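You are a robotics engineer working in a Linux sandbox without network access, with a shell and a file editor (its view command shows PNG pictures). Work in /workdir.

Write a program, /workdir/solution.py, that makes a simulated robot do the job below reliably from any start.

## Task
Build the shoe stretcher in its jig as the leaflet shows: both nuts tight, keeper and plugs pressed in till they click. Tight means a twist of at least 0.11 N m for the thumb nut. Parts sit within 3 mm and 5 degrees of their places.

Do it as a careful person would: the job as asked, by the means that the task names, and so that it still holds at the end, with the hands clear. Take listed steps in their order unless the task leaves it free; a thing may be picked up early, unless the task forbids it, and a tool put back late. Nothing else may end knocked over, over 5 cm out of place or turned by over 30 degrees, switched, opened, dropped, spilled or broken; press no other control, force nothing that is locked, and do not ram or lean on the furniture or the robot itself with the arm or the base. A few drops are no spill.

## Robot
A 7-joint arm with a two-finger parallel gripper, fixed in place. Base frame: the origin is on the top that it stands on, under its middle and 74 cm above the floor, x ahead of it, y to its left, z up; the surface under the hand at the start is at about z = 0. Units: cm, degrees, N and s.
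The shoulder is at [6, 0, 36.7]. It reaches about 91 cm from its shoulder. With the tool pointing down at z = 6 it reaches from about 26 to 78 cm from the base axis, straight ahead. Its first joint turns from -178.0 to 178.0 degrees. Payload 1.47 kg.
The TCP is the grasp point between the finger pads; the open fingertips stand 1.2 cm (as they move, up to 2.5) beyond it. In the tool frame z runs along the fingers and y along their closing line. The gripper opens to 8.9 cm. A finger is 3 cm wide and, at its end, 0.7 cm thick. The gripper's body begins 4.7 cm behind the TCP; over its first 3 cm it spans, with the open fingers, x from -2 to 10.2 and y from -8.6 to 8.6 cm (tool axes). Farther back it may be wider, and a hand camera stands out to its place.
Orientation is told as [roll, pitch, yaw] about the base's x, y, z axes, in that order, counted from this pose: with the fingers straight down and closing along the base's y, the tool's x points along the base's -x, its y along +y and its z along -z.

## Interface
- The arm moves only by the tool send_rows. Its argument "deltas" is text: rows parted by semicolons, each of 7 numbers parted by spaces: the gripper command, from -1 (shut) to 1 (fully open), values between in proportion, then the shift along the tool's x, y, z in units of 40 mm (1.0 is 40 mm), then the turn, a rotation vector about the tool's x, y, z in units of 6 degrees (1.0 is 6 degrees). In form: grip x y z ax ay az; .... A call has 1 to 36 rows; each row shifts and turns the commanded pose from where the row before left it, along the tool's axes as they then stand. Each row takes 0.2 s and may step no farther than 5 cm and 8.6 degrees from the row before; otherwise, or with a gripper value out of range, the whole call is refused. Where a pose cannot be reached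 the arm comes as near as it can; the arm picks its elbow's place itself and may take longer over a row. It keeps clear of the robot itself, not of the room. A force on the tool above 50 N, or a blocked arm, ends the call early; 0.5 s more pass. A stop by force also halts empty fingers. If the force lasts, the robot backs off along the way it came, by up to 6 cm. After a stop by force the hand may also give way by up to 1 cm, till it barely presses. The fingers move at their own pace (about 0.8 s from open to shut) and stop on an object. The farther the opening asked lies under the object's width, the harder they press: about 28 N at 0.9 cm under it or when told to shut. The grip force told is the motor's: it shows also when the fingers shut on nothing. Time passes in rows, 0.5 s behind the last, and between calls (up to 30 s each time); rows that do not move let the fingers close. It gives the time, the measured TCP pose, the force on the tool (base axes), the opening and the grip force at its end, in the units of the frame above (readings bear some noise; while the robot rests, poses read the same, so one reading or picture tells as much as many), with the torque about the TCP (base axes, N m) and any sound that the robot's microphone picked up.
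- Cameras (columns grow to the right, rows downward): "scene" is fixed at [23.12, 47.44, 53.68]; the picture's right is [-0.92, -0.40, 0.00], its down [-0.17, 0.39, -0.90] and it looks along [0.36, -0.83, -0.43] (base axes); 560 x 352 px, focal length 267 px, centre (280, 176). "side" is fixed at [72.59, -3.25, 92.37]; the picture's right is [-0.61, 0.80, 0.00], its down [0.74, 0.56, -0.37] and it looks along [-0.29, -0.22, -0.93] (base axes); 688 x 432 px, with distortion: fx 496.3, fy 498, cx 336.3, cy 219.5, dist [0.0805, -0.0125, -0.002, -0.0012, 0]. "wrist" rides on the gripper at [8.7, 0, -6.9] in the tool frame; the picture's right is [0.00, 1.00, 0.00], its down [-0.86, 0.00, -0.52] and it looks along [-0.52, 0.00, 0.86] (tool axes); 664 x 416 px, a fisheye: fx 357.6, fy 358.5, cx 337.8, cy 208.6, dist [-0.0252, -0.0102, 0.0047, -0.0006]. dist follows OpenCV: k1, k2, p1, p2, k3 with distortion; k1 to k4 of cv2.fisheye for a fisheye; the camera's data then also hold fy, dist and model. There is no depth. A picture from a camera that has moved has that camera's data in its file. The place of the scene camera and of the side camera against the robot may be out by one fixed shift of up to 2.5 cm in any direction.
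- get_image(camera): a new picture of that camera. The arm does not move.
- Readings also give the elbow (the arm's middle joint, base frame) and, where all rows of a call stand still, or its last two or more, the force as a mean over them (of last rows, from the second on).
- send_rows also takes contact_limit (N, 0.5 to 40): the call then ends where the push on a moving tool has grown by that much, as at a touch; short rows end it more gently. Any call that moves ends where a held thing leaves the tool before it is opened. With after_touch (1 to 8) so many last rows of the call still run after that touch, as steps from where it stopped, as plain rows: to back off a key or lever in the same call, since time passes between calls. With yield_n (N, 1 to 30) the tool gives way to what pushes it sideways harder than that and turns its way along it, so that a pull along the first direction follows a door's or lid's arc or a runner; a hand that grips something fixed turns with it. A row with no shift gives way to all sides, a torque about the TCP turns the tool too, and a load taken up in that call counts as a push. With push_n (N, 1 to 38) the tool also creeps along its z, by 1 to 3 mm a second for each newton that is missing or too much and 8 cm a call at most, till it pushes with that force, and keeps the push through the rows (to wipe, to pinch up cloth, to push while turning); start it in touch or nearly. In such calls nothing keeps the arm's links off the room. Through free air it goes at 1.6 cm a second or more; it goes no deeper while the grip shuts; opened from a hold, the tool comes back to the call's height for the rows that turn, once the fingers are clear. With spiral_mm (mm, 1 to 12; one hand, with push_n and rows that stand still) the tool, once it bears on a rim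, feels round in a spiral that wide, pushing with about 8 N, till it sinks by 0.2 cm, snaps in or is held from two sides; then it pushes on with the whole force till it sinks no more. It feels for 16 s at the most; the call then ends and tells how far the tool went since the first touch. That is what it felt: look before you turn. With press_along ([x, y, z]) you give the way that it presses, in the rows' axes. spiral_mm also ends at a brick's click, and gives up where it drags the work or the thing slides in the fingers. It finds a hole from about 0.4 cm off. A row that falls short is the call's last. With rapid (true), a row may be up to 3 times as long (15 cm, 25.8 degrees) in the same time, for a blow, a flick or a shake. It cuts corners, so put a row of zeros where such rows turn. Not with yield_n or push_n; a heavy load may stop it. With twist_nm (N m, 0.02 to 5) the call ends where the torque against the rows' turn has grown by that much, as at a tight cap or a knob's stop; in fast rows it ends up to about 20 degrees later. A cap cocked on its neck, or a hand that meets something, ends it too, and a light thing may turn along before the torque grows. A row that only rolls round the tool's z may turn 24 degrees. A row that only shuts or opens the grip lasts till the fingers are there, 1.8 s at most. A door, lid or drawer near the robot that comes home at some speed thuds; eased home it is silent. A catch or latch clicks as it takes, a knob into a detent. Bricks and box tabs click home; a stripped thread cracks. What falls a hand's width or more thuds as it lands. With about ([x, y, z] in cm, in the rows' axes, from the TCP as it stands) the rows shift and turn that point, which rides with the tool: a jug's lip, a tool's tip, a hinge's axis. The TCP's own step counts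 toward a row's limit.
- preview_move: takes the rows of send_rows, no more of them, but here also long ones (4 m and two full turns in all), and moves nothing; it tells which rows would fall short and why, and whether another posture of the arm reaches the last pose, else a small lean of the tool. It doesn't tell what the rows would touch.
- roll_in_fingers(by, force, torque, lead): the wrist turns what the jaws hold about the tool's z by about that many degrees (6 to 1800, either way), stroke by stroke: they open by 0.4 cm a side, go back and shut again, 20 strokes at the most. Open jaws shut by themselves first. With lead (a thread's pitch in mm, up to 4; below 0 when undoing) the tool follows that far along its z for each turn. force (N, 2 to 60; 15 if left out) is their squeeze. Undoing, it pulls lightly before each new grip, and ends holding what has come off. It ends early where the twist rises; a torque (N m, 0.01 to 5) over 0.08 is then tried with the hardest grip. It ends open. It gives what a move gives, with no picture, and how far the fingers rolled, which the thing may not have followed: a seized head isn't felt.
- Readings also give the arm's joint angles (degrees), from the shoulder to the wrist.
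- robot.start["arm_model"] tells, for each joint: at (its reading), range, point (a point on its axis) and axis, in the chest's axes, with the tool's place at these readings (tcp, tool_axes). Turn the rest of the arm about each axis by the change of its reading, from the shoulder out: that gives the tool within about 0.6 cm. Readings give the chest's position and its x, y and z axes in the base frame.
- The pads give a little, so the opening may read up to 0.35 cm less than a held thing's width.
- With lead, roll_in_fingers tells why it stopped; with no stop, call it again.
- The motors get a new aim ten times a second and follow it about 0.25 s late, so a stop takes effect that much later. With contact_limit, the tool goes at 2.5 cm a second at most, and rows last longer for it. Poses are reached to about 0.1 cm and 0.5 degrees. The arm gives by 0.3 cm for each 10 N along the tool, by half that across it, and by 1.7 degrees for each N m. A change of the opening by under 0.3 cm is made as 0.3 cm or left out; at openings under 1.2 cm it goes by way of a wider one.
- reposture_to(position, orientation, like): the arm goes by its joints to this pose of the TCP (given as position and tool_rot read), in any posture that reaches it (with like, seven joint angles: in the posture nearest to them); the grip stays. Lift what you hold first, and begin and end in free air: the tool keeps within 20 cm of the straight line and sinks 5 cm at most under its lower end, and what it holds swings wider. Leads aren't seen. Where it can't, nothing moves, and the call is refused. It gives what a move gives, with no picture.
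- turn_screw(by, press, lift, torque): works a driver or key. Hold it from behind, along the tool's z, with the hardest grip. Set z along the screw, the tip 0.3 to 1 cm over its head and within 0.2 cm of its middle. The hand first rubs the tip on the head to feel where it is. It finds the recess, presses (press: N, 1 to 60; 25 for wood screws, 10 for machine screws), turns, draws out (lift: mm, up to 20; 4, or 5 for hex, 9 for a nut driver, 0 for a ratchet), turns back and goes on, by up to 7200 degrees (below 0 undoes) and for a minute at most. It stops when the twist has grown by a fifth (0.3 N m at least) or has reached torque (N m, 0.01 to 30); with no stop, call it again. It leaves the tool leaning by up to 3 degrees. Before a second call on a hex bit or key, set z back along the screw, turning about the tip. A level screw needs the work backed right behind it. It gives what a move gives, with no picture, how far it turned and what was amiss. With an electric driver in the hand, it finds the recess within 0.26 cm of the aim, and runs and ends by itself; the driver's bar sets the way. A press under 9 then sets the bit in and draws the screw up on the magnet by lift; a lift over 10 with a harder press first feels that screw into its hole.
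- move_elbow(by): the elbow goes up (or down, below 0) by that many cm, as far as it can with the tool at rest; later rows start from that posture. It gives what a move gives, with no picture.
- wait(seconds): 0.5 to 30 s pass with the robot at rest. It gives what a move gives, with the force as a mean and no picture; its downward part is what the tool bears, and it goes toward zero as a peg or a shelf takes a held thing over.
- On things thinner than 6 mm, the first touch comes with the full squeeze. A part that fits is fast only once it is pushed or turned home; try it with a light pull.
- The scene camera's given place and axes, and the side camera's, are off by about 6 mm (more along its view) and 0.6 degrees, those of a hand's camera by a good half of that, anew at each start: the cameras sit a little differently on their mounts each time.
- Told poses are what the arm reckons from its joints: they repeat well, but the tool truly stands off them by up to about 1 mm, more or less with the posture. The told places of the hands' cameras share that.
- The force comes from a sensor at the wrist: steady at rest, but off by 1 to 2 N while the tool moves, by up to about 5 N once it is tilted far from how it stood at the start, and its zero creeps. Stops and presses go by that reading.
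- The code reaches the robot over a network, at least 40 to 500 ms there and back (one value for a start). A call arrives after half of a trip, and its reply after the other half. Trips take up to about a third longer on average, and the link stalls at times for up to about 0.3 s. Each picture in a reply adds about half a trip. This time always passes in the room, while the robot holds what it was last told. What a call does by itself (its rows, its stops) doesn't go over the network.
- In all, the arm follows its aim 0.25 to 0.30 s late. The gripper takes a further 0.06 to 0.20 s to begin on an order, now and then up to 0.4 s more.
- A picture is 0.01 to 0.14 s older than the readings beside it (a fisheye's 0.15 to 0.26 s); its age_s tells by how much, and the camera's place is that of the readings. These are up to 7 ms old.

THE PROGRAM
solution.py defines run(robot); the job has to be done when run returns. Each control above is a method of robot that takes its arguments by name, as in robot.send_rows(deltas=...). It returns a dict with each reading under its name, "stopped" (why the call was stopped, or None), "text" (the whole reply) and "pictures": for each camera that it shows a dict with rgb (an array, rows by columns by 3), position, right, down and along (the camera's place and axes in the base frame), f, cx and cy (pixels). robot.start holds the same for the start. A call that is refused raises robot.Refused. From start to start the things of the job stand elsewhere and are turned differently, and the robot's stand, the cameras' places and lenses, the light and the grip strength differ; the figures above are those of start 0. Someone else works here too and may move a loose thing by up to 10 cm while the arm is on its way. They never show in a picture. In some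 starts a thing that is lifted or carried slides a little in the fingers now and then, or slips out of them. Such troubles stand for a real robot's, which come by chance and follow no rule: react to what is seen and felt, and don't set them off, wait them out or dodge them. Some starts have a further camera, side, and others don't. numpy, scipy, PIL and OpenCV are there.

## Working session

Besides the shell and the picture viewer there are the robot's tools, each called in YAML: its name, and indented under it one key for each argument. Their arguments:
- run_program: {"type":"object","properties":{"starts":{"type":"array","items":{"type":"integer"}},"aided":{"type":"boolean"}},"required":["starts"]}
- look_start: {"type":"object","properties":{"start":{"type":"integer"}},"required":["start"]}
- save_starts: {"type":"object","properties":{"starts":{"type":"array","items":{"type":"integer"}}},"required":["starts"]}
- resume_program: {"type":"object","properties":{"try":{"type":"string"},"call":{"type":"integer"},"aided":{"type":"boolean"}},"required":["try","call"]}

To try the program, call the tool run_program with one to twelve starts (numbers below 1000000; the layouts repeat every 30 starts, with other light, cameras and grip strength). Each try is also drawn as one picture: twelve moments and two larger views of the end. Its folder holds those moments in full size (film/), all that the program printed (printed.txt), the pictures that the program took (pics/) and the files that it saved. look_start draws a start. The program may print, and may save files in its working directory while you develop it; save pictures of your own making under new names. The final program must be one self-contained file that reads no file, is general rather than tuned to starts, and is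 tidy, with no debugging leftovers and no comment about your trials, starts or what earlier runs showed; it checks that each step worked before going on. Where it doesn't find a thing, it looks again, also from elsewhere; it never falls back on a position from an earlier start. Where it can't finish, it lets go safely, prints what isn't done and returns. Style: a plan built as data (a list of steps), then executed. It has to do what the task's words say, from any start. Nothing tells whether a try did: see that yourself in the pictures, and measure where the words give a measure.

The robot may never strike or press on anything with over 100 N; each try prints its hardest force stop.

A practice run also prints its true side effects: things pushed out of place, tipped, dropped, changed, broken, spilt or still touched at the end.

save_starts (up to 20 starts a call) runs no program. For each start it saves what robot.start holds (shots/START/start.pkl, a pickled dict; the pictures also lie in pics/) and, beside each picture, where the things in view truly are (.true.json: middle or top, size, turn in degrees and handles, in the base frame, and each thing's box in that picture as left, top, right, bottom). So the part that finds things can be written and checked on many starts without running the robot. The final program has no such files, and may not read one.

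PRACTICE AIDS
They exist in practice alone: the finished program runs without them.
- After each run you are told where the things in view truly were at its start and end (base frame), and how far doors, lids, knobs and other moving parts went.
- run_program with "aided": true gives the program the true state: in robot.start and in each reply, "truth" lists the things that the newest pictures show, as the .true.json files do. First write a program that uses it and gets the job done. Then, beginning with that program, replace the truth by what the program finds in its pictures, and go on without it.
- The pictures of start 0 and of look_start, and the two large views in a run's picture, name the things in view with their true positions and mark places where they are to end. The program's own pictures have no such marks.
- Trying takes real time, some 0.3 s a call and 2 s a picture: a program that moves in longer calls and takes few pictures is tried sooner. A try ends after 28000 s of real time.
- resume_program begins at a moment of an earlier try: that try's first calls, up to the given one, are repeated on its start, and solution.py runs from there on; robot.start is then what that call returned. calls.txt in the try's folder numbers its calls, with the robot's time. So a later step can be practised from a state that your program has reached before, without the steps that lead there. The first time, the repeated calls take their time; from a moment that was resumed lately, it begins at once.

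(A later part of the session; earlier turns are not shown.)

```bash
cd /workdir/dev; cat src/45_find.py
```

```text
# ---------------------------------------------------------------- fitting a shape to pictures

LOOSE = np.array([2.0, 2.0, 2.0, 0.5, 0.5, 0.5])


def spaced(corners, pixels, step, most=200):
    """Evenly spaced points on a convex outline, about `step` pixels apart, and its normals there in the picture."""
    sides = np.roll(pixels, -1, 0) - pixels
    lengths = np.linalg.norm(sides, axis=1)
    ends = np.cumsum(lengths)
    count = int(np.clip(ends[-1] / step, 10, most))
    at = (np.arange(count) + 0.5) * ends[-1] / count
    side = np.searchsorted(ends, at)
    share = (1 - (ends[side] - at) / lengths[side])[:, None]
    return corners[side] + share * (np.roll(corners, -1, 0)[side] - corners[side]), unit(sides[side, ::-1] * (1, -1))


def outline(shape, T, view):
    """For each coloured piece: its colour, points of its outline that no other piece covers, and their normals."""
    hulls = []
    for piece, colour in shape.pieces:
        if colour:
            pixels = np.float32(view.project(apply(T, piece)))
            order = cv2.convexHull(pixels, returnPoints=False)[:, 0]
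            hulls.append((piece[order], pixels[order], colour))
    for corners, own, colour in hulls:
        points, normals = spaced(corners, own, 2.5, 60)
        beyond = view.project(apply(T, points)) + 1.5 * normals
        free = view.sees(apply(T, points))
        for _, pixels, _ in hulls:
            outward = unit((np.roll(pixels, -1, 0) - pixels)[:, ::-1] * (1, -1))
            free &= ((beyond[:, None] - pixels) * outward).sum(2).max(1) > 0.5
        if free.any():
            yield colour, points[free], normals[free]


def edge_marks(shape, T, view, reach):
    """Outline points with the pixels where their edges are found, the normals there, and how clear each edge is."""
    span = max(2.0, round(reach * view.scale(apply(T, shape.centre))))
    steps = np.arange(-span - 2, span + 2.1, 0.5)
    for colour, points, normals in outline(shape, T, view):
        pixels = view.project(apply(T, points))
        line = pixels[:, None] + steps[:, None] * normals[:, None]
        match, clear = view.read(view.layer(colour), line), view.read(view.clear, line)
        change = np.linalg.norm(ndimage.gaussian_filter1d(view.read(view.rgb, line), 1.4, axis=1, order=1, mode='nearest'), axis=2)
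        border = np.maximum(match[:, :-8], match[:, 1:-7]) * (1 - 0.85 * match[:, 8:]) * clear[:, :-8] * clear[:, 8:]
        best = (np.sqrt(change[:, 4:-4]) * border * (1 - 0.3 * (steps[4:-4] / span) ** 2)).argmax(1)
        rows = np.arange(len(best))
        before, peak, after = (change[rows, best + 4 + k] for k in (-1, 0, 1))
        offset = steps[best + 4] + np.clip(0.25 * (before - after) / np.minimum(before - 2 * peak + after, -1e-3), -0.5, 0.5)
        yield points, pixels + offset[:, None] * normals, normals, border[rows, best] * np.minimum(1, peak / 2.5)


HOLE_CELL = 0.04
HOLE_RADII = np.hypot(*np.meshgrid(*[np.arange(-13, 14) * HOLE_CELL] * 2))
HOLE_DISC, HOLE_RIM = soft((0.29 - HOLE_RADII) / 0.015), soft((0.09 - abs(HOLE_RADII - 0.44)) / 0.015)
HOLE_FILTER = np.float32(HOLE_RIM / HOLE_RIM.sum() - HOLE_DISC / HOLE_DISC.sum())


def hole_marks(holes, T, view, reach):
    """The same for holes: two marks for each, one across and one down the picture."""
    count = int(max(reach, 0.2) / HOLE_CELL)
    steps = np.arange(-count - 13, count + 14) * HOLE_CELL
    grid = np.stack(np.meshgrid(steps, steps, [0.0]), -1)[:, :, 0]
    for hole in holes:
        if unit(view.eye - apply(T, hole)) @ T[:3, 2] < 0.3 or not view.sees(apply(T, hole + ring(0.45, 0, 4))).all():
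            continue
        patch = view.read(view.layer('bright'), view.project(apply(T, hole + grid)))
        depth = cv2.matchTemplate(patch - patch.mean(), HOLE_FILTER, cv2.TM_CCORR)
        likeness = cv2.matchTemplate(patch, HOLE_FILTER, cv2.TM_CCOEFF_NORMED)
        row, col = np.unravel_index((np.minimum(depth, 0.6) * np.maximum(likeness, 0))[1:-1, 1:-1].argmax(), (2 * count - 1,) * 2)
        near = likeness[row:row + 3, col:col + 3]
        fine = [np.clip(0.5 * (a - c) / min(a - 2 * b + c, -1e-6), -1, 1) for a, b, c in (near[1], near[:, 1])]
        found = view.project(apply(T, hole + np.r_[(np.array([col, row]) + fine + 1 - count) * HOLE_CELL, 0]))
        clarity = soft((depth[row + 1, col + 1] - 0.1) / 0.02) * soft((near[1, 1] - 0.62) / 0.04)
        yield np.array([hole, hole]), np.array([found, found]), np.eye(2), np.full(2, clarity)


def fit(shape, T, views, spread=LOOSE, reaches=(0.6, 0.35, 0.2, 0.12), axes=np.eye(3)):
    """Refines a pose, held to the given one by `spread` along and about `axes`. Also gives the share of marks that agree."""
    start = T
    prior = np.kron(np.eye(2), axes.T) / np.asarray(spread)[:, None]
    agreed = 0.0
    for reach in reaches:
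        centre, rows = apply(T, shape.centre), []
        for view in views:
            for marks, worth in ((list(edge_marks(shape, T, view, reach)), 16.0), (list(hole_marks(shape.holes, T, view, reach)), None)):
                if marks:
                    points, found, normals, clarity = (np.concatenate(part) for part in zip(*marks))
                    points = apply(T, points)
                    pixels = view.project(points)
                    slope = np.stack([((view.project(points + 0.01 * e) - pixels) * normals).sum(1) / 0.01 for e in np.eye(3)], 1)
                    weight = np.full(len(points), min(1.0, worth / len(points)) if worth else 2.0)
                    rows.append((np.c_[slope, np.cross(points - centre, slope)], ((found - pixels) * normals).sum(1), clarity,
                                 weight, np.full(len(points), view.scale(centre))))
        if not rows:
            return T, 0.0
        J, miss, clarity, weight, scale = (np.concatenate(part) for part in zip(*rows))
        gone = np.r_[centre - apply(start, shape.centre), turn_of(T[:3, :3] @ start[:3, :3].T)]
        noise, step = np.hypot(0.35, 0.025 * scale), np.zeros(6)
        for tolerance in np.maximum(np.array([1.0, 0.6, 0.35, 0.25])[:, None] * reach * scale, 1.5 * noise):
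            w = weight * clarity / noise ** 2 / (1 + ((miss - J @ step) / tolerance) ** 2) ** 1.5
            step = np.linalg.solve(J.T @ (J * w[:, None]) + prior.T @ prior, J.T @ (w * miss) - prior.T @ prior @ gone)
        T = pose(centre + step[:3], turn(step[3:])) @ shifted(T, -centre)
        agreed = np.average(np.minimum(1, 1.6 * clarity) * soft(6 - 2 * abs(miss - J @ step) / noise), weights=weight)
    return T, agreed


def likeness(shape, poses, views):
    """How well the pictures show a shape's sample colours and holes, for each pose."""
    score = 0.0
    for points, layer, weight in shape.samples + [(hole[None], 'spot', 2.0 / len(shape.holes)) for hole in shape.holes]:
        world = apply(poses, points)
        values = np.array([view.value(layer, world, np.nan) for view in views])
        count = np.isfinite(values).sum(0)
        score = score + weight * ((np.nansum(values, 0) + 0.1) / (count + 0.3)).mean(-1)
    return score


def peaks(image, least, apart):
    """Pixels of the local maxima of an image, highest first."""
    rows, cols = np.nonzero((image >= cv2.dilate(image, np.ones((apart, apart), np.uint8))) & (image > least))
    return np.c_[cols, rows][np.argsort(-image[rows, cols])].astype(float)


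def blobs(view, colour, hidden=()):
    """Pixels in the middle of patches of a colour that are at least the size of a nut."""
    scale = view.focal[0] / (1.15 * view.eye[2])
    shown = view.layer(colour) * view.clear * (1 - view.mask(hidden, 2))
    inside = cv2.distanceTransform(np.uint8(cv2.GaussianBlur(shown, (0, 0), 0.22 * scale) > 0.42), cv2.DIST_L2, 3)
    near = cv2.dilate(inside, np.ones((int(1.5 * scale),) * 2, np.uint8)) < 3.2 * scale
    return peaks(cv2.GaussianBlur(inside, (0, 0), 0.25 * scale) * near, 0.2 * scale, int(1.4 * scale) | 1)


def thinned(points, apart):
    """Indices of the points that keep a distance from all earlier ones."""
    kept = []
    for index, point in enumerate(points):
        if not kept or np.linalg.norm(points[kept] - point, axis=1).min() > apart:
            kept.append(index)
    return kept


@dataclass
class Scene:
    """What a small thing may rest on, what may stand before it, and pieces that could be taken for it."""
    floor: Heights
    heights: Heights
    hidden: list


PLUS = cv2.getStructuringElement(cv2.MORPH_CROSS, (3, 3))


class Patches:
    """Square cut-outs of a colour layer round a point, one for each picture and each facing its camera."""

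    def __init__(self, views, colour, centre, size, cell, scene):
        self.centre, self.cell, self.count = centre, cell, int((size + 2.6) / cell)
        steps = np.arange(-self.count, self.count + 1) * cell
        self.cuts = []
        for view in views:
            back = unit(view.eye - centre)
            right = unit(np.cross(back, view.camera[:3, 1]))
            axes = np.c_[right, np.cross(back, right), back]
            plane = centre + np.stack(np.meshgrid(steps, steps), -1) @ axes[:, :2].T
            pixels = view.project(plane)
            known = view.sees(plane) * (1 - view.read(np.float32(view.mask(scene.hidden, 1)), pixels))
            sight = in_sight(scene.heights, plane[::3, ::3] + Z * 0.2, view.eye, size + 0.3)
            known = known * cv2.resize(np.float32(sight), known.shape) ** 2 * 0.9 + 0.1 * known
            if known.mean() > 0.1:
                values = np.float32((2 * view.read(view.layer(colour), pixels) - 1) * known)
                self.cuts.append((values, axes, np.linalg.norm(view.eye - centre)))
        self.weights = unit([1 / distance for _, _, distance in self.cuts]) ** 2 * cell * cell

    def spots(self, points, axes, distance):
        local = (points - self.centre) @ axes
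        return local[..., :2] * (distance / (distance - local[..., 2:])) / self.cell

    def stamps(self, shape, poses, axes, distance, count):
        """Silhouettes of the shape; the holes that face the camera are left out."""
        masks = np.zeros((len(poses), 2 * count + 1, 2 * count + 1), np.float32)
        layers = [(piece, 1.0) for piece, colour in shape.pieces if colour] + [(hole + ring(0.25, 0, 8), 0.0) for hole in shape.holes]
        for piece, value in layers:
            corners = np.int32(16 * (self.spots(apply(poses, piece), axes, distance) + count))
            for mask, hull, T in zip(masks, corners, poses):
                if value or T[:3, 2] @ axes[:, 2] > 0.3:
                    cv2.fillConvexPoly(mask, cv2.convexHull(hull), value, shift=4)
        return [0.5 * (mask + cv2.erode(mask, PLUS)) for mask in masks]

    def gain(self, shape, T):
        """The area of the colour that a pose explains, less the area that it wrongly covers."""
        return sum(weight * (self.stamps(shape, T[None], axes, distance, self.count)[0] * values).sum()
                   for weight, (values, axes, distance) in zip(self.weights, self.cuts))

    def search(self, shape, rotations, floor):
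        """For each rotation: the best pose near the centre that roughly rests on the floor, and its gain."""
        poses = pose(self.centre - rotations @ shape.centre, rotations)
        count = int(shape.size / self.cell) + 2
        shifts = box(*[np.arange(-1.6, 1.61, 0.16)] * 2, np.arange(-1.6, 1.61, 0.2))
        gains = np.zeros((len(poses), len(shifts)), np.float32)
        for weight, (values, axes, distance) in zip(self.weights, self.cuts):
            at = np.clip(np.rint(self.spots(self.centre + shifts, axes, distance)).astype(int) + self.count - count,
                         0, 2 * (self.count - count))
            for row, mask in zip(gains, self.stamps(shape, poses, axes, distance, count)):
                row += weight * cv2.matchTemplate(values, mask, cv2.TM_CCORR)[at[:, 1], at[:, 0]]
        points = apply(poses, shape.points)
        feet = points[np.arange(len(poses)), points[..., 2].argmin(1)][:, None] + shifts
        gains -= (0.4 * np.maximum(feet[..., 2] - floor.at(self.centre + shifts, True) - 0.2, 0)
                  + np.clip(floor.at(feet) - feet[..., 2] - 0.2, 0, 0.6))
        best = gains.argmax(1)
        return shifted(poses, shifts[best]), gains[np.arange(len(poses)), best]


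def crosses(faces, points, eye):
    """For each point, whether a convex piece with these faces stands between it and the eye."""
    out, slope = points @ faces[:, :3].T + faces[:, 3] + 0.025, unit(eye - points) @ faces[:, :3].T
    meet = -out / np.where(abs(slope) < 1e-6, 1e-6, slope)
    return np.where(slope < 0, meet, 0).max(1).clip(0) < np.where(slope > 0, meet, 99).min(1)


SLACK = box(*[np.linspace(-0.135, 0.135, 7)] * 2, [0])[:, :2]  # by how much, in cm, the pictures may disagree


def contours(shape, T, views, heights):
    """The length of a pose's visible outlines and creases that the pictures show as edges, less what they don't."""
    total = 0.0
    for view in views:
        rims = [piece[cv2.convexHull(np.float32(view.project(apply(T, piece))), returnPoints=False)[:, 0]] for piece, _ in shape.pieces]
        points, normals = (np.concatenate(part) for part in zip(*(spaced(rim, view.project(apply(T, rim)), 1.0)
                                                                  for rim in rims + shape.creases)))
        world = apply(T, points)
        shown = view.sees(world) & in_sight(heights, world + Z * 0.12, view.eye, 0.15)
        for faces in shape.faces:
            shown &= ~crosses(faces, points, apply(inv(T), view.eye))
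        pixels = view.project(world[shown])
        cells = np.unique(np.rint(pixels / 1.5), axis=0, return_inverse=True, return_counts=True)
        scale = view.scale(T[:3, 3])
        lines = pixels[:, None] + np.arange(-3, 4)[:, None] * normals[shown][:, None]
        values = view.read(view.layer('tones'), lines + scale * SLACK[:, None, None])
        change = np.linalg.norm(values[:, :, 2:] - values[:, :, :-2], axis=3)
        ridge = change[:, :, 2] / np.maximum(change.max(2), 0.12)
        lengths = np.clip(2.5 * ridge - 1.5, -1, 1) @ np.minimum(1, 2 / cells[2][cells[1].ravel()]) / scale
        total += (lengths - 50 * (SLACK ** 2).sum(1)).max()
    return total / len(views)


def attitudes(shape, fine):
    """Rotations in which a thing may lie, and for each whether it is one of its rests on a level floor."""
    tilts = [(tilt, 0) for tilt in shape.rests]
    if fine and shape.round and shape.grips:
        tilts += [(tilt, 1) for tilt in (25, 45, 70, 115, 158) if tilt < max(shape.rests)]
    if fine and shape is KEEPER:
        tilts += [(tilt, lean) for tilt in (0, 25, 53, 90, 135, 180) for lean in (-22, 1, 22)]
    out = []
    for tilt, lean in tilts:
        level = tilt % 180 == 0 and abs(lean) < 2
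        yaws = [0] if shape.round and level else np.arange(0, 180 if level else 360, 15 if fine else 24)
        out += [(turn(Z * rad(yaw)) @ turn(X * rad(lean)) @ turn(Y * rad(tilt)), lean == 0) for yaw in yaws]
    return np.array([rotation for rotation, _ in out]), np.array([rest for _, rest in out])


def unsupported(shape, T, floor):
    """How far a pose floats over the floor, and how far it sinks into it."""
    points = apply(T, shape.points)
    under = floor.at(points[:, None] + ring(0.25, 0, 6))
    return np.maximum([(points[:, 2] - under.max(1)).min() - 0.1, (under.min(1) - points[:, 2]).max() - 0.1], 0)


def levelled(shape, T, views, floor):
    """A pose that is all but upright on a level floor, refitted to stand on it; any other pose as it is."""
    under = floor.at(apply(T, shape.points))
    if tilt_of(T) > rad(3) or np.ptp(under) > 0.05 or abs(T[2, 3] - under[0]) > 0.3:
        return T
    return fit(shape, flat(*T[:2, 3], under[0], yaw_of(T)), views, np.r_[1, 1, 0.01, 1e-3, 1e-3, 0.1], (0.2, 0.12))[0]


def settled(shape, T, floor):
    """A pose lowered or raised onto the floor, where that is level and near; one that is all but upright is made so."""
    if tilt_of(T) < rad(6) and shape.size < 3.5:
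        T = flat(*apply(T, shape.centre), yaw_of(T)) @ pose(-shape.centre)
    points = apply(T, shape.points)
    under = floor.at(points[:, None] + ring(0.2, 0, 6))
    low, high = ((points[:, 2] - level).min() for level in (under.max(1), under.min(1)))
    return shifted(T, -Z * low) if high - low < 0.03 and abs(low) < 0.35 else shifted(T, Z * 0.08)


def find_small(shapes, point, views, scene, fine=False):
    """The shape and pose that best explain the patch of colour at a point, with the share of its outline that agrees."""
    found, floor = [], scene.floor
    for colour in {shape.colour for shape in shapes}:
        kin = [shape for shape in shapes if shape.colour == colour]
        size = max(shape.size for shape in kin)
        coarse, sharp = (Patches(views, colour, point, size, cell, scene) for cell in (0.14, 0.07))
        for shape in kin if coarse.cuts else []:
            rotations, rests = attitudes(shape, fine)
            poses, gains = coarse.search(shape, rotations, floor)
            order = np.argsort(-gains - 0.02 * rests)
            axes = rotations[order][:, :, 2] if shape.round else np.c_[rotations[order][:, :, 2], abs(rotations[order][:, :, 1])]
            tried = [order[k] for k in thinned(axes, 0.5)[:5 if fine else 1]]
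            tilts = rotations[order, 2, 2].round(2)
            tried += [order[(tilts == tilt) & rests[order]][0] for tilt in set(tilts[rests[order]]) if fine]
            for k in (k for k in set(tried) if gains[k] > max(0.4, 0.5 * gains.max())):
                axes = turn(Z * yaw_of(pose(rotation=rotations[k] @ turn(Z * np.pi / 2))))
                spread = np.r_[1, 1, 1 if fine else 0.2, [0.01 if rests[k] else 0.25] * 2, 0.3]
                T, agreed = fit(shape, poses[k], views, spread, (0.35, 0.2, 0.12) if fine else (0.3, 0.2), axes)
                floats, sinks = unsupported(shape, T, floor)
                gain = (sharp.gain(shape, T) + 0.3 * contours(shape, T, views, scene.heights) + 0.3 * agreed
                        - min(floats + sinks, 0.6) + 0.1 * rests[k] + 0.1 * (tilt_of(T) < 0.1))
                found += [(gain, shape, T, agreed)] if sinks < 0.6 else []
    return max(found, key=lambda entry: entry[0])[1:] if found else (None, None, 0.0)


def silhouette(shape, T, views):
    """How well a wooden thing's silhouette is filled with wood and bounded by edges, from 0 to 1."""
    inside, rim = [[0.0]], [[0.0]]
    for view in views:
        mask = view.mask([apply(T, piece) for piece, _ in shape.pieces])
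        inside.append(view.layer('wood')[mask * view.clear > 0])
        rim.append(view.layer('edge')[(mask - cv2.erode(mask, None)) * view.clear > 0])
    return 0.5 * (np.concatenate(inside).mean() + np.concatenate(rim).mean())


def find_by_holes(shapes, views, floor, wanted):
    """Upright poses of wooden things, as (score, shape, pose), found from the dark spots that may be their first hole."""
    anchors = []
    for view in views:
        woody = cv2.blur(view.layer('wood'), (int(1.2 * view.focal[0] / view.eye[2]),) * 2) > 0.35
        spots = peaks(cv2.GaussianBlur(view.layer('spot'), (0, 0), 1.0) * view.clear * woody, 0.3, 5)[:150]
        for base in (0.0, 0.8, POCKET_FLOOR, JIG_TOP):
            points = view.at_height(spots, base + shapes[0].holes[0, 2])
            levels = floor.at(points[:, None] + np.r_[ring(1.5, 0, 6), ring(0, 0, 1)])
            anchors.append(points[wanted(points) & (abs(levels - base).min(1) < 0.05)])
    anchors = np.concatenate(anchors)
    anchors = anchors[thinned(anchors, 0.12)]
    found = []
    for shape in shapes if len(anchors) else []:
        rotations = turn(rad(np.arange(0, 360, 2 if shape.size > 5 else 4))[:, None] * Z)
        poses = pose(anchors[:, None] - rotations @ shape.holes[0], rotations)
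        hint = sum(view.value('spot', apply(poses, shape.holes[1:]), 0.2).sum(-1) for view in views)
        poses = poses[np.arange(len(poses))[:, None], np.argsort(-hint, axis=1)[:, :10]].reshape(-1, 4, 4)
        scores = likeness(shape, poses, views)
        order = np.argsort(-scores)[:60]
        for k in order[thinned(apply(poses[order], box((-2, 2), [0], [0])).reshape(-1, 6), 1.0)[:4]]:
            T, agreed = fit(shape, poses[k], views, np.r_[1, 1, 0.5, 0.02, 0.02, 0.2], (0.4, 0.25))
            found.append((likeness(shape, T[None], views)[0] + agreed + 3 * silhouette(shape, T, views)
                          - unsupported(shape, T, floor).sum(), shape, T))
    return sorted(found, key=lambda entry: -entry[0])


def find_spindle(views, wanted):
    """The spindle's pose, found from the red patches that may be its knob; and the share of its outline that agrees."""
    knobs = np.concatenate([view.at_height(blobs(view, 'red'), z) for view in views for z in (1.3, 2.2, 3.1, 4.0, 5.0)])
    knobs = knobs[wanted(knobs)]
    if not len(knobs):
        return None, 0.0
    yaw, pitch = (v.ravel()[:, None] for v in np.meshgrid(rad(np.arange(0, 360, 2.5)), rad([-12, -6, 0, 6, 12])))
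    rotations = turn(yaw * Z) @ turn(pitch * Y)
    poses = pose(knobs[thinned(knobs, 0.4)][:, None] + 9.4 * rotations[:, :, 0], rotations).reshape(-1, 4, 4)
    hint = sum(view.value('brass', apply(poses, [SPINDLE.centre]), 0.3)[:, 0] for view in views)
    poses = poses[np.argsort(-hint)[:400]]
    T = fit(SPINDLE, poses[likeness(SPINDLE, poses, views).argmax()], views, reaches=(0.8, 0.5))[0]
    return fit_spindle(T, views)


def fit_spindle(T, views, rolls=(0, -25, 25, -50, 50)):
    """Refines the spindle's pose from several rolls about its rod."""
    fits = [fit(SPINDLE, T @ pose(rotation=turn(X * rad(roll))), views, reaches=(0.5, 0.3, 0.2, 0.12)) for roll in rolls]
    return max(fits, key=lambda entry: entry[1] - 0.03 * tilt_of(entry[0]))


def find_fixture(shape, jig, views, xs, ys):
    """The pose of the board or the leaflet, which stand near a given place beside the jig."""
    x, y, yaw = (v.ravel() for v in np.meshgrid(xs, ys, rad([-4.5, -3, -1.5, 0, 1.5, 3, 4.5])))
    poses = jig @ pose(np.c_[x, y, 0 * x], turn(yaw[:, None] * Z))
    scores = likeness(shape, poses, views)
    if scores.max() < 0.4:
        return None
    return fit(shape, poses[scores.argmax()], views, np.r_[1, 1, 0.01, 1e-4, 1e-4, 0.05], (0.8, 0.5, 0.3))[0]


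def spot_small(shapes, views, scene, wanted):
    """All small things of one colour that the pictures show at wanted places, as (shape, pose, agreement)."""
    points = []
    for view in sorted(views, key=lambda view: view.eye[2]):
        pixels = blobs(view, shapes[0].colour, scene.hidden)
        near = view.at_height(pixels, 1.5)
        near = view.at_height(pixels, scene.floor.at(near, True) + shapes[0].centre[2] * 0.7)
        points.append(near[wanted(near) & view.sees(near) & (np.linalg.norm(near - view.eye, axis=1) < 62)])
    points, found = np.concatenate(points), []
    for point in points[thinned(points, 1.2)]:
        if all(np.linalg.norm((apply(T, shape.centre) - point)[:2]) > min(shape.size, 1.5) for shape, T, _ in found):
            near = sorted((view for view in views if view.sees(point)), key=lambda view: -view.scale(point))[:3]
            shape, T, agreed = find_small(shapes, point, near, scene)
            if agreed > 0.4 and all(np.linalg.norm(apply(T, shape.centre) - apply(U, other.centre)) > 1.2 for other, U, _ in found):
                found.append((shape, T, agreed))
    return found
```

```bash
cd /workdir/dev; cat src/50_hand.py src/55_bench.py
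```

```text
# ---------------------------------------------------------------- moving the hand

GIVE = 0.03  # cm for each N along the tool


class Hand:
    """Moves the hand by rows and keeps track of where it is."""

    def __init__(self, robot):
        self.robot, self.chain = robot, Chain(robot.start)
        self.lens = Lens()
        self.asked, self.load, self.gripped, self.clicked = FULL_OPENING, np.zeros((0, 3)), 0.0, False
        self.bumps = []
        self.note(robot.start)
        self.aim, self.unloaded = self.pose, self.force

    def note(self, reply):
        self.reply = reply
        self.pose = pose(reply['position'], Rotation.from_euler('xyz', reply['tool_rot'], degrees=True).as_matrix() @ DOWN)
        self.joints, self.opening = rad(reply['joint angles']), reply['width']
        self.force = np.array(reply['ft_force'], float)
        self.clicked |= any(sound in str(reply.get('heard')) for sound in ('snap', 'click'))
        if self.gripped and (self.opening < 0.4 * self.gripped or 'left the tool' in (reply['stopped'] or '')):
            self.load, self.gripped, self.aim = np.zeros((0, 3)), 0.0, self.pose
            raise Trouble('a part slipped out of the fingers')
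        return reply

    def still(self):
        return [2 * self.asked / FULL_OPENING - 1, 0, 0, 0, 0, 0, 0]

    def rows(self, poses, step=4.0, swing=rad(8)):
        rows, last = [], self.aim
        for goal in poses:
            far, angle = gap(last, goal)
            count = max(1, math.ceil(far / step), math.ceil(angle / swing))
            for T in between(last, goal, np.arange(1, count + 1) / count):
                move = inv(last) @ T
                rows.append([self.still()[0], *move[:3, 3] / 4, *turn_of(move[:3, :3]) / rad(6)])
                last = T
        return rows

    def send(self, rows, **options):
        text = '; '.join(' '.join('%.5f' % v for v in row) for row in rows)
        return self.note(self.robot.send_rows(deltas=text, **options))

    def follow(self, poses, step=4.0, swing=rad(8), **options):
        """Goes through the poses in straight lines; tells whether it came to the last one unhindered."""
        rows = self.rows(poses, step, swing)
        for first in range(0, len(rows), 36):
            if self.send(rows[first:first + 36], **options)['stopped']:
                self.aim = self.pose
                return False
        far, angle = gap(self.pose, poses[-1])
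        arrived = far < 0.3 and angle < rad(1.5)
        self.aim = between(poses[-1], self.pose, [0.3])[0] if arrived else self.pose
        return arrived

    def rise(self, height, step=2.0):
        return self.follow([shifted(self.aim, Z * height)], step)

    def touch(self, goal, force=3.0, step=0.25):
        """Creeps toward a pose till it meets something; tells whether it did."""
        self.unloaded, self.clicked = self.force, False
        self.follow([goal], step, contact_limit=force)
        return bool(self.reply['stopped'])

    def feel_round(self):
        """From a touch on a rim, feels for the hole."""
        self.send([self.still()] * 15, push_n=8, spiral_mm=3.5, press_along=[float(v) for v in -self.pose[2, :3]])
        self.aim = self.pose

    def bear_down(self, most, floor):
        """From a touch, pushes straight down in stages till a click, a force or a height; then eases off.

        Gives the force and the position that it came to.
        The arm gives sideways under load, so each stage also takes back the drift and the side force of the last.
        """
        start, back, load = self.pose, np.zeros(2), self.force - self.unloaded
        self.aim = aim = shifted(self.aim, -Z * GIVE * max(load[2], 0))
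        for stage in range(14):
            if self.clicked or load[2] > most - 2 or self.pose[2, 3] < floor or stage and self.reply['stopped']:
                break
            more = min(most - load[2], 5.0 if stage < 2 else 8.0)
            back = back - 0.8 * ((self.pose - start)[:2, 3] - 0.6 * GIVE * load[:2])
            back, aim = back * (1 + more / max(load[2], 8.0)), shifted(aim, -Z * GIVE * more)
            rows, self.aim = self.rows([shifted(aim, np.r_[back, 0])], 0.1), shifted(aim, np.r_[back, 0])
            self.send(rows + [self.still()] * 2)
            load = self.force - self.unloaded
        if self.reply['stopped']:
            self.aim = self.pose
        reached = self.pose[:3, 3]
        self.follow([pose(reached - np.r_[0.3 * (reached[:2] - start[:2, 3]), -0.03], start[:3, :3])], 0.4)
        return load[2], reached

    def roll(self, degrees, torque, lead):
        """Turns what stands between the open jaws; gives how far the fingers rolled and whether the torque was reached."""
        reply = self.note(self.robot.roll_in_fingers(by=degrees, torque=torque, lead=lead))
        self.aim, self.asked = self.pose, self.opening
        return abs(reply.get('fingers rolled', 0)), 'torque' in (reply['stopped'] or '')

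    def unwind(self):
        """Rolls the wrist well back into its range."""
        self.follow([self.aim @ flat(0, 0, 0, np.clip(self.joints[6], -1.5, 1.5) - self.joints[6])], swing=rad(20))

    def set_opening(self, opening):
        self.asked = float(np.clip(opening, 0, FULL_OPENING))
        self.load, self.gripped = np.zeros((0, 3)), 0.0
        self.send([self.still()])

    def look(self):
        picture = self.robot.get_image(camera='wrist')['pictures']['wrist']
        return View(picture, self.pose, self.opening, self.lens)

    def rooms(self, poses, q, heights, opening):
        """For each pose: the room that each point of fingers, load, body and arm has over the things on the bench."""
        points = np.concatenate([apply(poses, np.r_[finger_points(opening)[::3], self.load, body_points(opening)]),
                                 link_points(self.chain.forward(q)[1]) - Z], 1)
        return points[..., 2] - heights.at(points, True)

    def clearance(self, poses, q, heights, opening):
        return self.rooms(poses, q, heights, opening).min(1)

    def exits(self, T, q, heights):
        """Free ways up from a pose, straight or toward the middle of the arm's range, each as (poses, last posture)."""
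        out = T[:2, 3] - self.chain.shoulder[:2]
        radius = np.linalg.norm(out)
        slide = np.r_[unit(out) * (max(38 - radius, 8) if radius < 52 else min(66 - radius, -8)), 0]
        shifts = [(slide, slide + Z * lift) for lift in (4, 13, 28)]
        if not under_plate(apply(T, self.load)):
            shifts += [(0 * Z, Z * lift) for lift in (0, 4, 8, 13, 20, 28, 36)]
            shifts += [(Z * first, Z * lift + slide) for first, lift in ((0, 4), (2, 6), (4, 8), (8, 13), (4, 20), (8, 30))]
        ways = [[T, shifted(T, first), shifted(T, last)] for first, last in shifts]
        fine = np.concatenate([between(a, b, np.linspace(0.2, 1, 5)) for way in ways for a, b in zip(way, way[1:])])
        postures, free = self.chain.solve(fine, q, 16)
        at_first = self.rooms(T[None], q[None], heights, self.opening)
        rooms = self.rooms(fine, postures, heights, self.opening)
        free &= (rooms > np.minimum(at_first - 0.01, 0.8)).all(1) | (np.linalg.norm((fine - T)[:, :2, 3], axis=1) < 0.01)
        return [(way[1:], last) for way, last, ok in zip(ways, postures[9::10], free.reshape(-1, 10).all(1)) if ok]

    def usual_posture(self):
        """The elbow-up posture for the present pose."""
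        q, reached = self.chain.solve(self.aim[None])
        return (q if reached[0] else self.chain.solve(self.aim[None], self.joints * (1, 1, 0, 1, 1, 1, 1))[0])[0]

    def route(self, goal, q_goal, heights, margin=2.0):
        """Poses that lead up, over whatever is in the way, and down to the goal; None if there are none."""
        q_now = self.usual_posture()
        starts = self.exits(self.aim, q_now, heights) or [([self.aim], q_now)]
        ends = self.exits(goal, q_goal, heights)
        pairs = sorted(((a, b) for a in starts for b in ends),
                       key=lambda p: gap(self.aim, p[0][0][-1])[0] + gap(goal, p[1][0][-1])[0] + max(p[0][0][-1][2, 3], p[1][0][-1][2, 3]))
        for (up, qa), (down, qb) in pairs:
            count = max(2, math.ceil((abs(qb - qa) * (2.2, 2.2, 1, 1.6, 1, 1, 1)).max() / rad(7)))
            q = qa + (qb - qa) * np.linspace(0, 1, count + 1)[:, None]
            over = self.chain.forward(q)[0]
            if (self.clearance(over, q, heights, self.opening).min() > margin
                    and all(np.linalg.norm(over[:, :3, 3] - bump, axis=1).min() > 6 for bump in self.bumps)):
                way = [self.aim] + up + list(over[1:-1]) + down[::-1] + [goal]
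                return [b for a, b in zip(way, way[1:]) if max(gap(a, b)) > 1e-3]
        return None

    def travel(self, goal, q_goal, heights, opening=None):
        """Goes to a pose through free air; an empty hand may be given an opening on the way."""
        self.straighten(heights, rad(45 if self.gripped else 28))
        if opening is not None and abs(opening - self.asked) > 0.05:
            self.set_opening(opening)
        for _ in range(3):
            way = self.route(goal, q_goal, heights)
            if way is None:
                way = self.route(goal, q_goal, heights, 0.5)
            if way is None:
                raise Trouble('no free way for the hand')
            way = [self.aim] + way
            if len(way) == 1 or self.follow(way[1:], 3.0, rad(6)):
                return
            if self.reply['stopped']:
                self.bumps.append(self.pose[:3, 3])
                passed = np.argmin([sum(gap(self.pose, a)) + sum(gap(self.pose, b)) - sum(gap(a, b)) for a, b in zip(way, way[1:])])
                self.follow(way[passed::-1], 2.0, rad(6))
                raise Trouble('the hand has met something on its way')
            self.rise(5.0)
            self.unwind()
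            self.straighten(heights, 0.0)
        raise Trouble('the hand does not come to its place')

    def straighten(self, heights, astray):
        """Takes an arm that has gone astray by this angle out into free air, and there back to the elbow-up posture."""
        q = self.usual_posture()
        if abs(q - self.joints).max() < astray:
            return
        for way, last in sorted(self.exits(self.aim, q, heights), key=lambda out: gap(self.aim, out[0][-1])[0]):
            if last[1] > rad(-8) and self.clearance(way[-1][None], last[None], heights, self.opening)[0] > 7 and self.follow(way):
                with suppress(self.robot.Refused):
                    self.note(self.robot.reposture_to(position=self.reply['position'], orientation=self.reply['tool_rot'],
                                                      like=[float(a) for a in np.degrees(last)]))
                    self.aim = self.pose
                return

    def camera_poses(self, target, distance, slants, headings):
        """Tool poses from which the camera looks at the target, for each slant from the vertical and each heading."""
        slant, heading = (v.ravel() for v in np.meshgrid(slants, headings))
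        axes = hand_axes(heading, rad(31.1) - slant)
        eye = target - distance * axes @ CAMERA_MOUNT[:3, 2]
        return pose(eye - axes @ CAMERA_MOUNT[:3, 3], axes)


# ---------------------------------------------------------------- what is known of the bench

SMALL = {'red': [SLEEVE], 'steel': [LINK], 'brass': [NUT, KEEPER, SPACER], 'black': [PLUG, KNURLED_NUT]}
LEAST_SCORE = {HEEL: 4.8, TOES[1]: 4.4, TOES[-1]: 4.4}


@dataclass(eq=False)
class Thing:
    shape: Shape
    pose: np.ndarray
    score: float = 0.0
    fitted: bool = False
    home: bool = False
    presses: int = 0

    @property
    def middle(self):
        return apply(self.pose, self.shape.centre)

    def pieces(self, but=()):
        return [apply(self.pose, piece) for k, (piece, _) in enumerate(self.shape.pieces) if k not in but]

    def distance(self, points):
        """How far points lie from the thing's box."""
        local, corners = apply(inv(self.pose), points), self.shape.points
        return np.linalg.norm(local - np.clip(local, corners.min(0), corners.max(0)), axis=-1)


class Bench:
    """The jig, the fixtures round it and the things that lie about."""

    def __init__(self, jig, board, leaflet):
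        self.jig, self.board, self.leaflet, self.things = jig, board, leaflet, []
        self.ground = Heights()
        self.ground.add(apply(jig, prism(JIG_OUTLINE, 0, JIG_TOP)))
        for pocket in POCKETS:
            self.ground.add(apply(jig, prism(pocket, 0, 0)), POCKET_FLOOR, sunk=True)
        for piece, _ in BOARD.pieces:
            self.ground.add(apply(board, piece))
        for hole in BOARD.holes:
            self.ground.add(apply(board, hole + ring(0.45, 0, 8)), 1.0, sunk=True)
        self.fixtures = self.ground.plus(robot_stand() + leaflet_steps(leaflet) + [apply(jig, piece) for piece in NEXT_JOB + [WALL]])

    @property
    def floor(self):
        """What a loose thing may rest on."""
        return self.ground.plus(piece for thing in self.things if thing.fitted for piece in thing.pieces())

    def heights(self, *without):
        return self.fixtures.plus(piece for thing in self.things if thing not in without for piece in thing.pieces())

    def exposed(self, thing):
        """A thing's shape with only those marks that no part fitted to it covers."""
        covers = [apply(inv(thing.pose) @ t.pose, t.shape.points) for t in self.things if t.fitted and t.shape not in LEAST_SCORE]

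        def free(point):
            return all(np.linalg.norm(points - point, axis=1).min() > 1.1 for points in covers)

        return replace(thing.shape, holes=[hole for hole in thing.shape.holes if free(hole)],
                       pieces=[(piece, colour if free(piece.mean(0)) else None) for piece, colour in thing.shape.pieces])

    def holds(self, points):
        """Whether points lie in this job's part of the bench."""
        x, y, _ = apply(inv(self.jig), points).T
        along, behind, _ = apply(inv(self.leaflet), points).T
        return (x > -48.5) & (x < 45.5) & (y > -33) & (y < 43) & ((behind < 0) | (abs(along) > 21))

    def loose(self, *shapes):
        return sorted((t for t in self.things if t.shape in shapes and not t.fitted), key=lambda t: -t.score)

    def on_jig(self):
        """The loose parts that lie on the jig or over it, the biggest first."""
        def over(thing):
            x, y, _ = apply(inv(self.jig) @ thing.pose, thing.shape.points).T
            return ((abs(x) < 16.8) & (abs(y) < 5.8)).any()

        return sorted((t for t in self.things if t.shape.grips and not t.fitted and over(t)), key=lambda t: -t.shape.size)

    def overlaps(self, point, but=None):
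        return any(thing.distance(point) < 0.25 for thing in self.things if thing is not but and thing.shape not in (SPINDLE, LINK))

    def scene(self, colour):
        """The surroundings in which to look for loose small things of a colour."""
        others = [thing for thing in self.things if thing.fitted or thing.shape not in SMALL[colour]]
        hidden = [piece for thing in others for piece, (_, own) in zip(thing.pieces(), thing.shape.pieces)
                  if own == colour or own == 'steel' and colour == 'black' or own and thing.shape is SPINDLE]
        return Scene(self.floor, self.heights(*(t for t in self.things if t.shape not in LEAST_SCORE)), hidden)

    def notice_big(self, views):
        """Adds the spindle, the toe halves and the heel block where they are not known and the pictures show them."""
        known = [thing.shape for thing in self.things]
        if not views:
            return
        if SPINDLE not in known:
            T, agreed = find_spindle(views, self.holds)
            if agreed > 0.35:
                self.things.append(Thing(SPINDLE, T, agreed))
        for shapes in ([toe for toe in TOES.values() if toe not in known], [HEEL] * (HEEL not in known)):
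            for score, shape, T in find_by_holes(shapes, views, self.floor, self.holds) if shapes else []:
                if score > LEAST_SCORE[shape] and not self.loose(shape) and not self.overlaps(apply(T, shape.centre)):
                    self.things.append(Thing(shape, T, score))

    def notice_small(self, views, centre=None, radius=np.inf, but=None):
        """Renews the loose small things round a centre from the pictures; without a centre, only adds to them."""
        def wanted(points):
            return self.holds(points) & (True if centre is None else np.linalg.norm((points - centre)[:, :2], axis=1) < radius)

        if not views:
            return
        if centre is not None:
            heights, eyes = self.heights(), np.array([view.eye for view in views])
            for thing in self.loose(*sum(SMALL.values(), [])):
                top = thing.middle + Z * 0.5
                if (thing is not but and wanted(top[None])[0] and all(view.sees(top + ring(1.2, 0, 4)).all() for view in views)
                        and in_sight(heights, top, eyes, 1.6).all()):
                    self.things.remove(thing)
        for colour, shapes in SMALL.items():
            for shape, T, agreed in spot_small(shapes, views, self.scene(colour), wanted):
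                middle = apply(T, shape.centre)
                if not self.overlaps(middle) and all(np.linalg.norm(t.middle - middle) > 1.3 for t in self.things):
                    self.things.append(Thing(shape, T, agreed))
```

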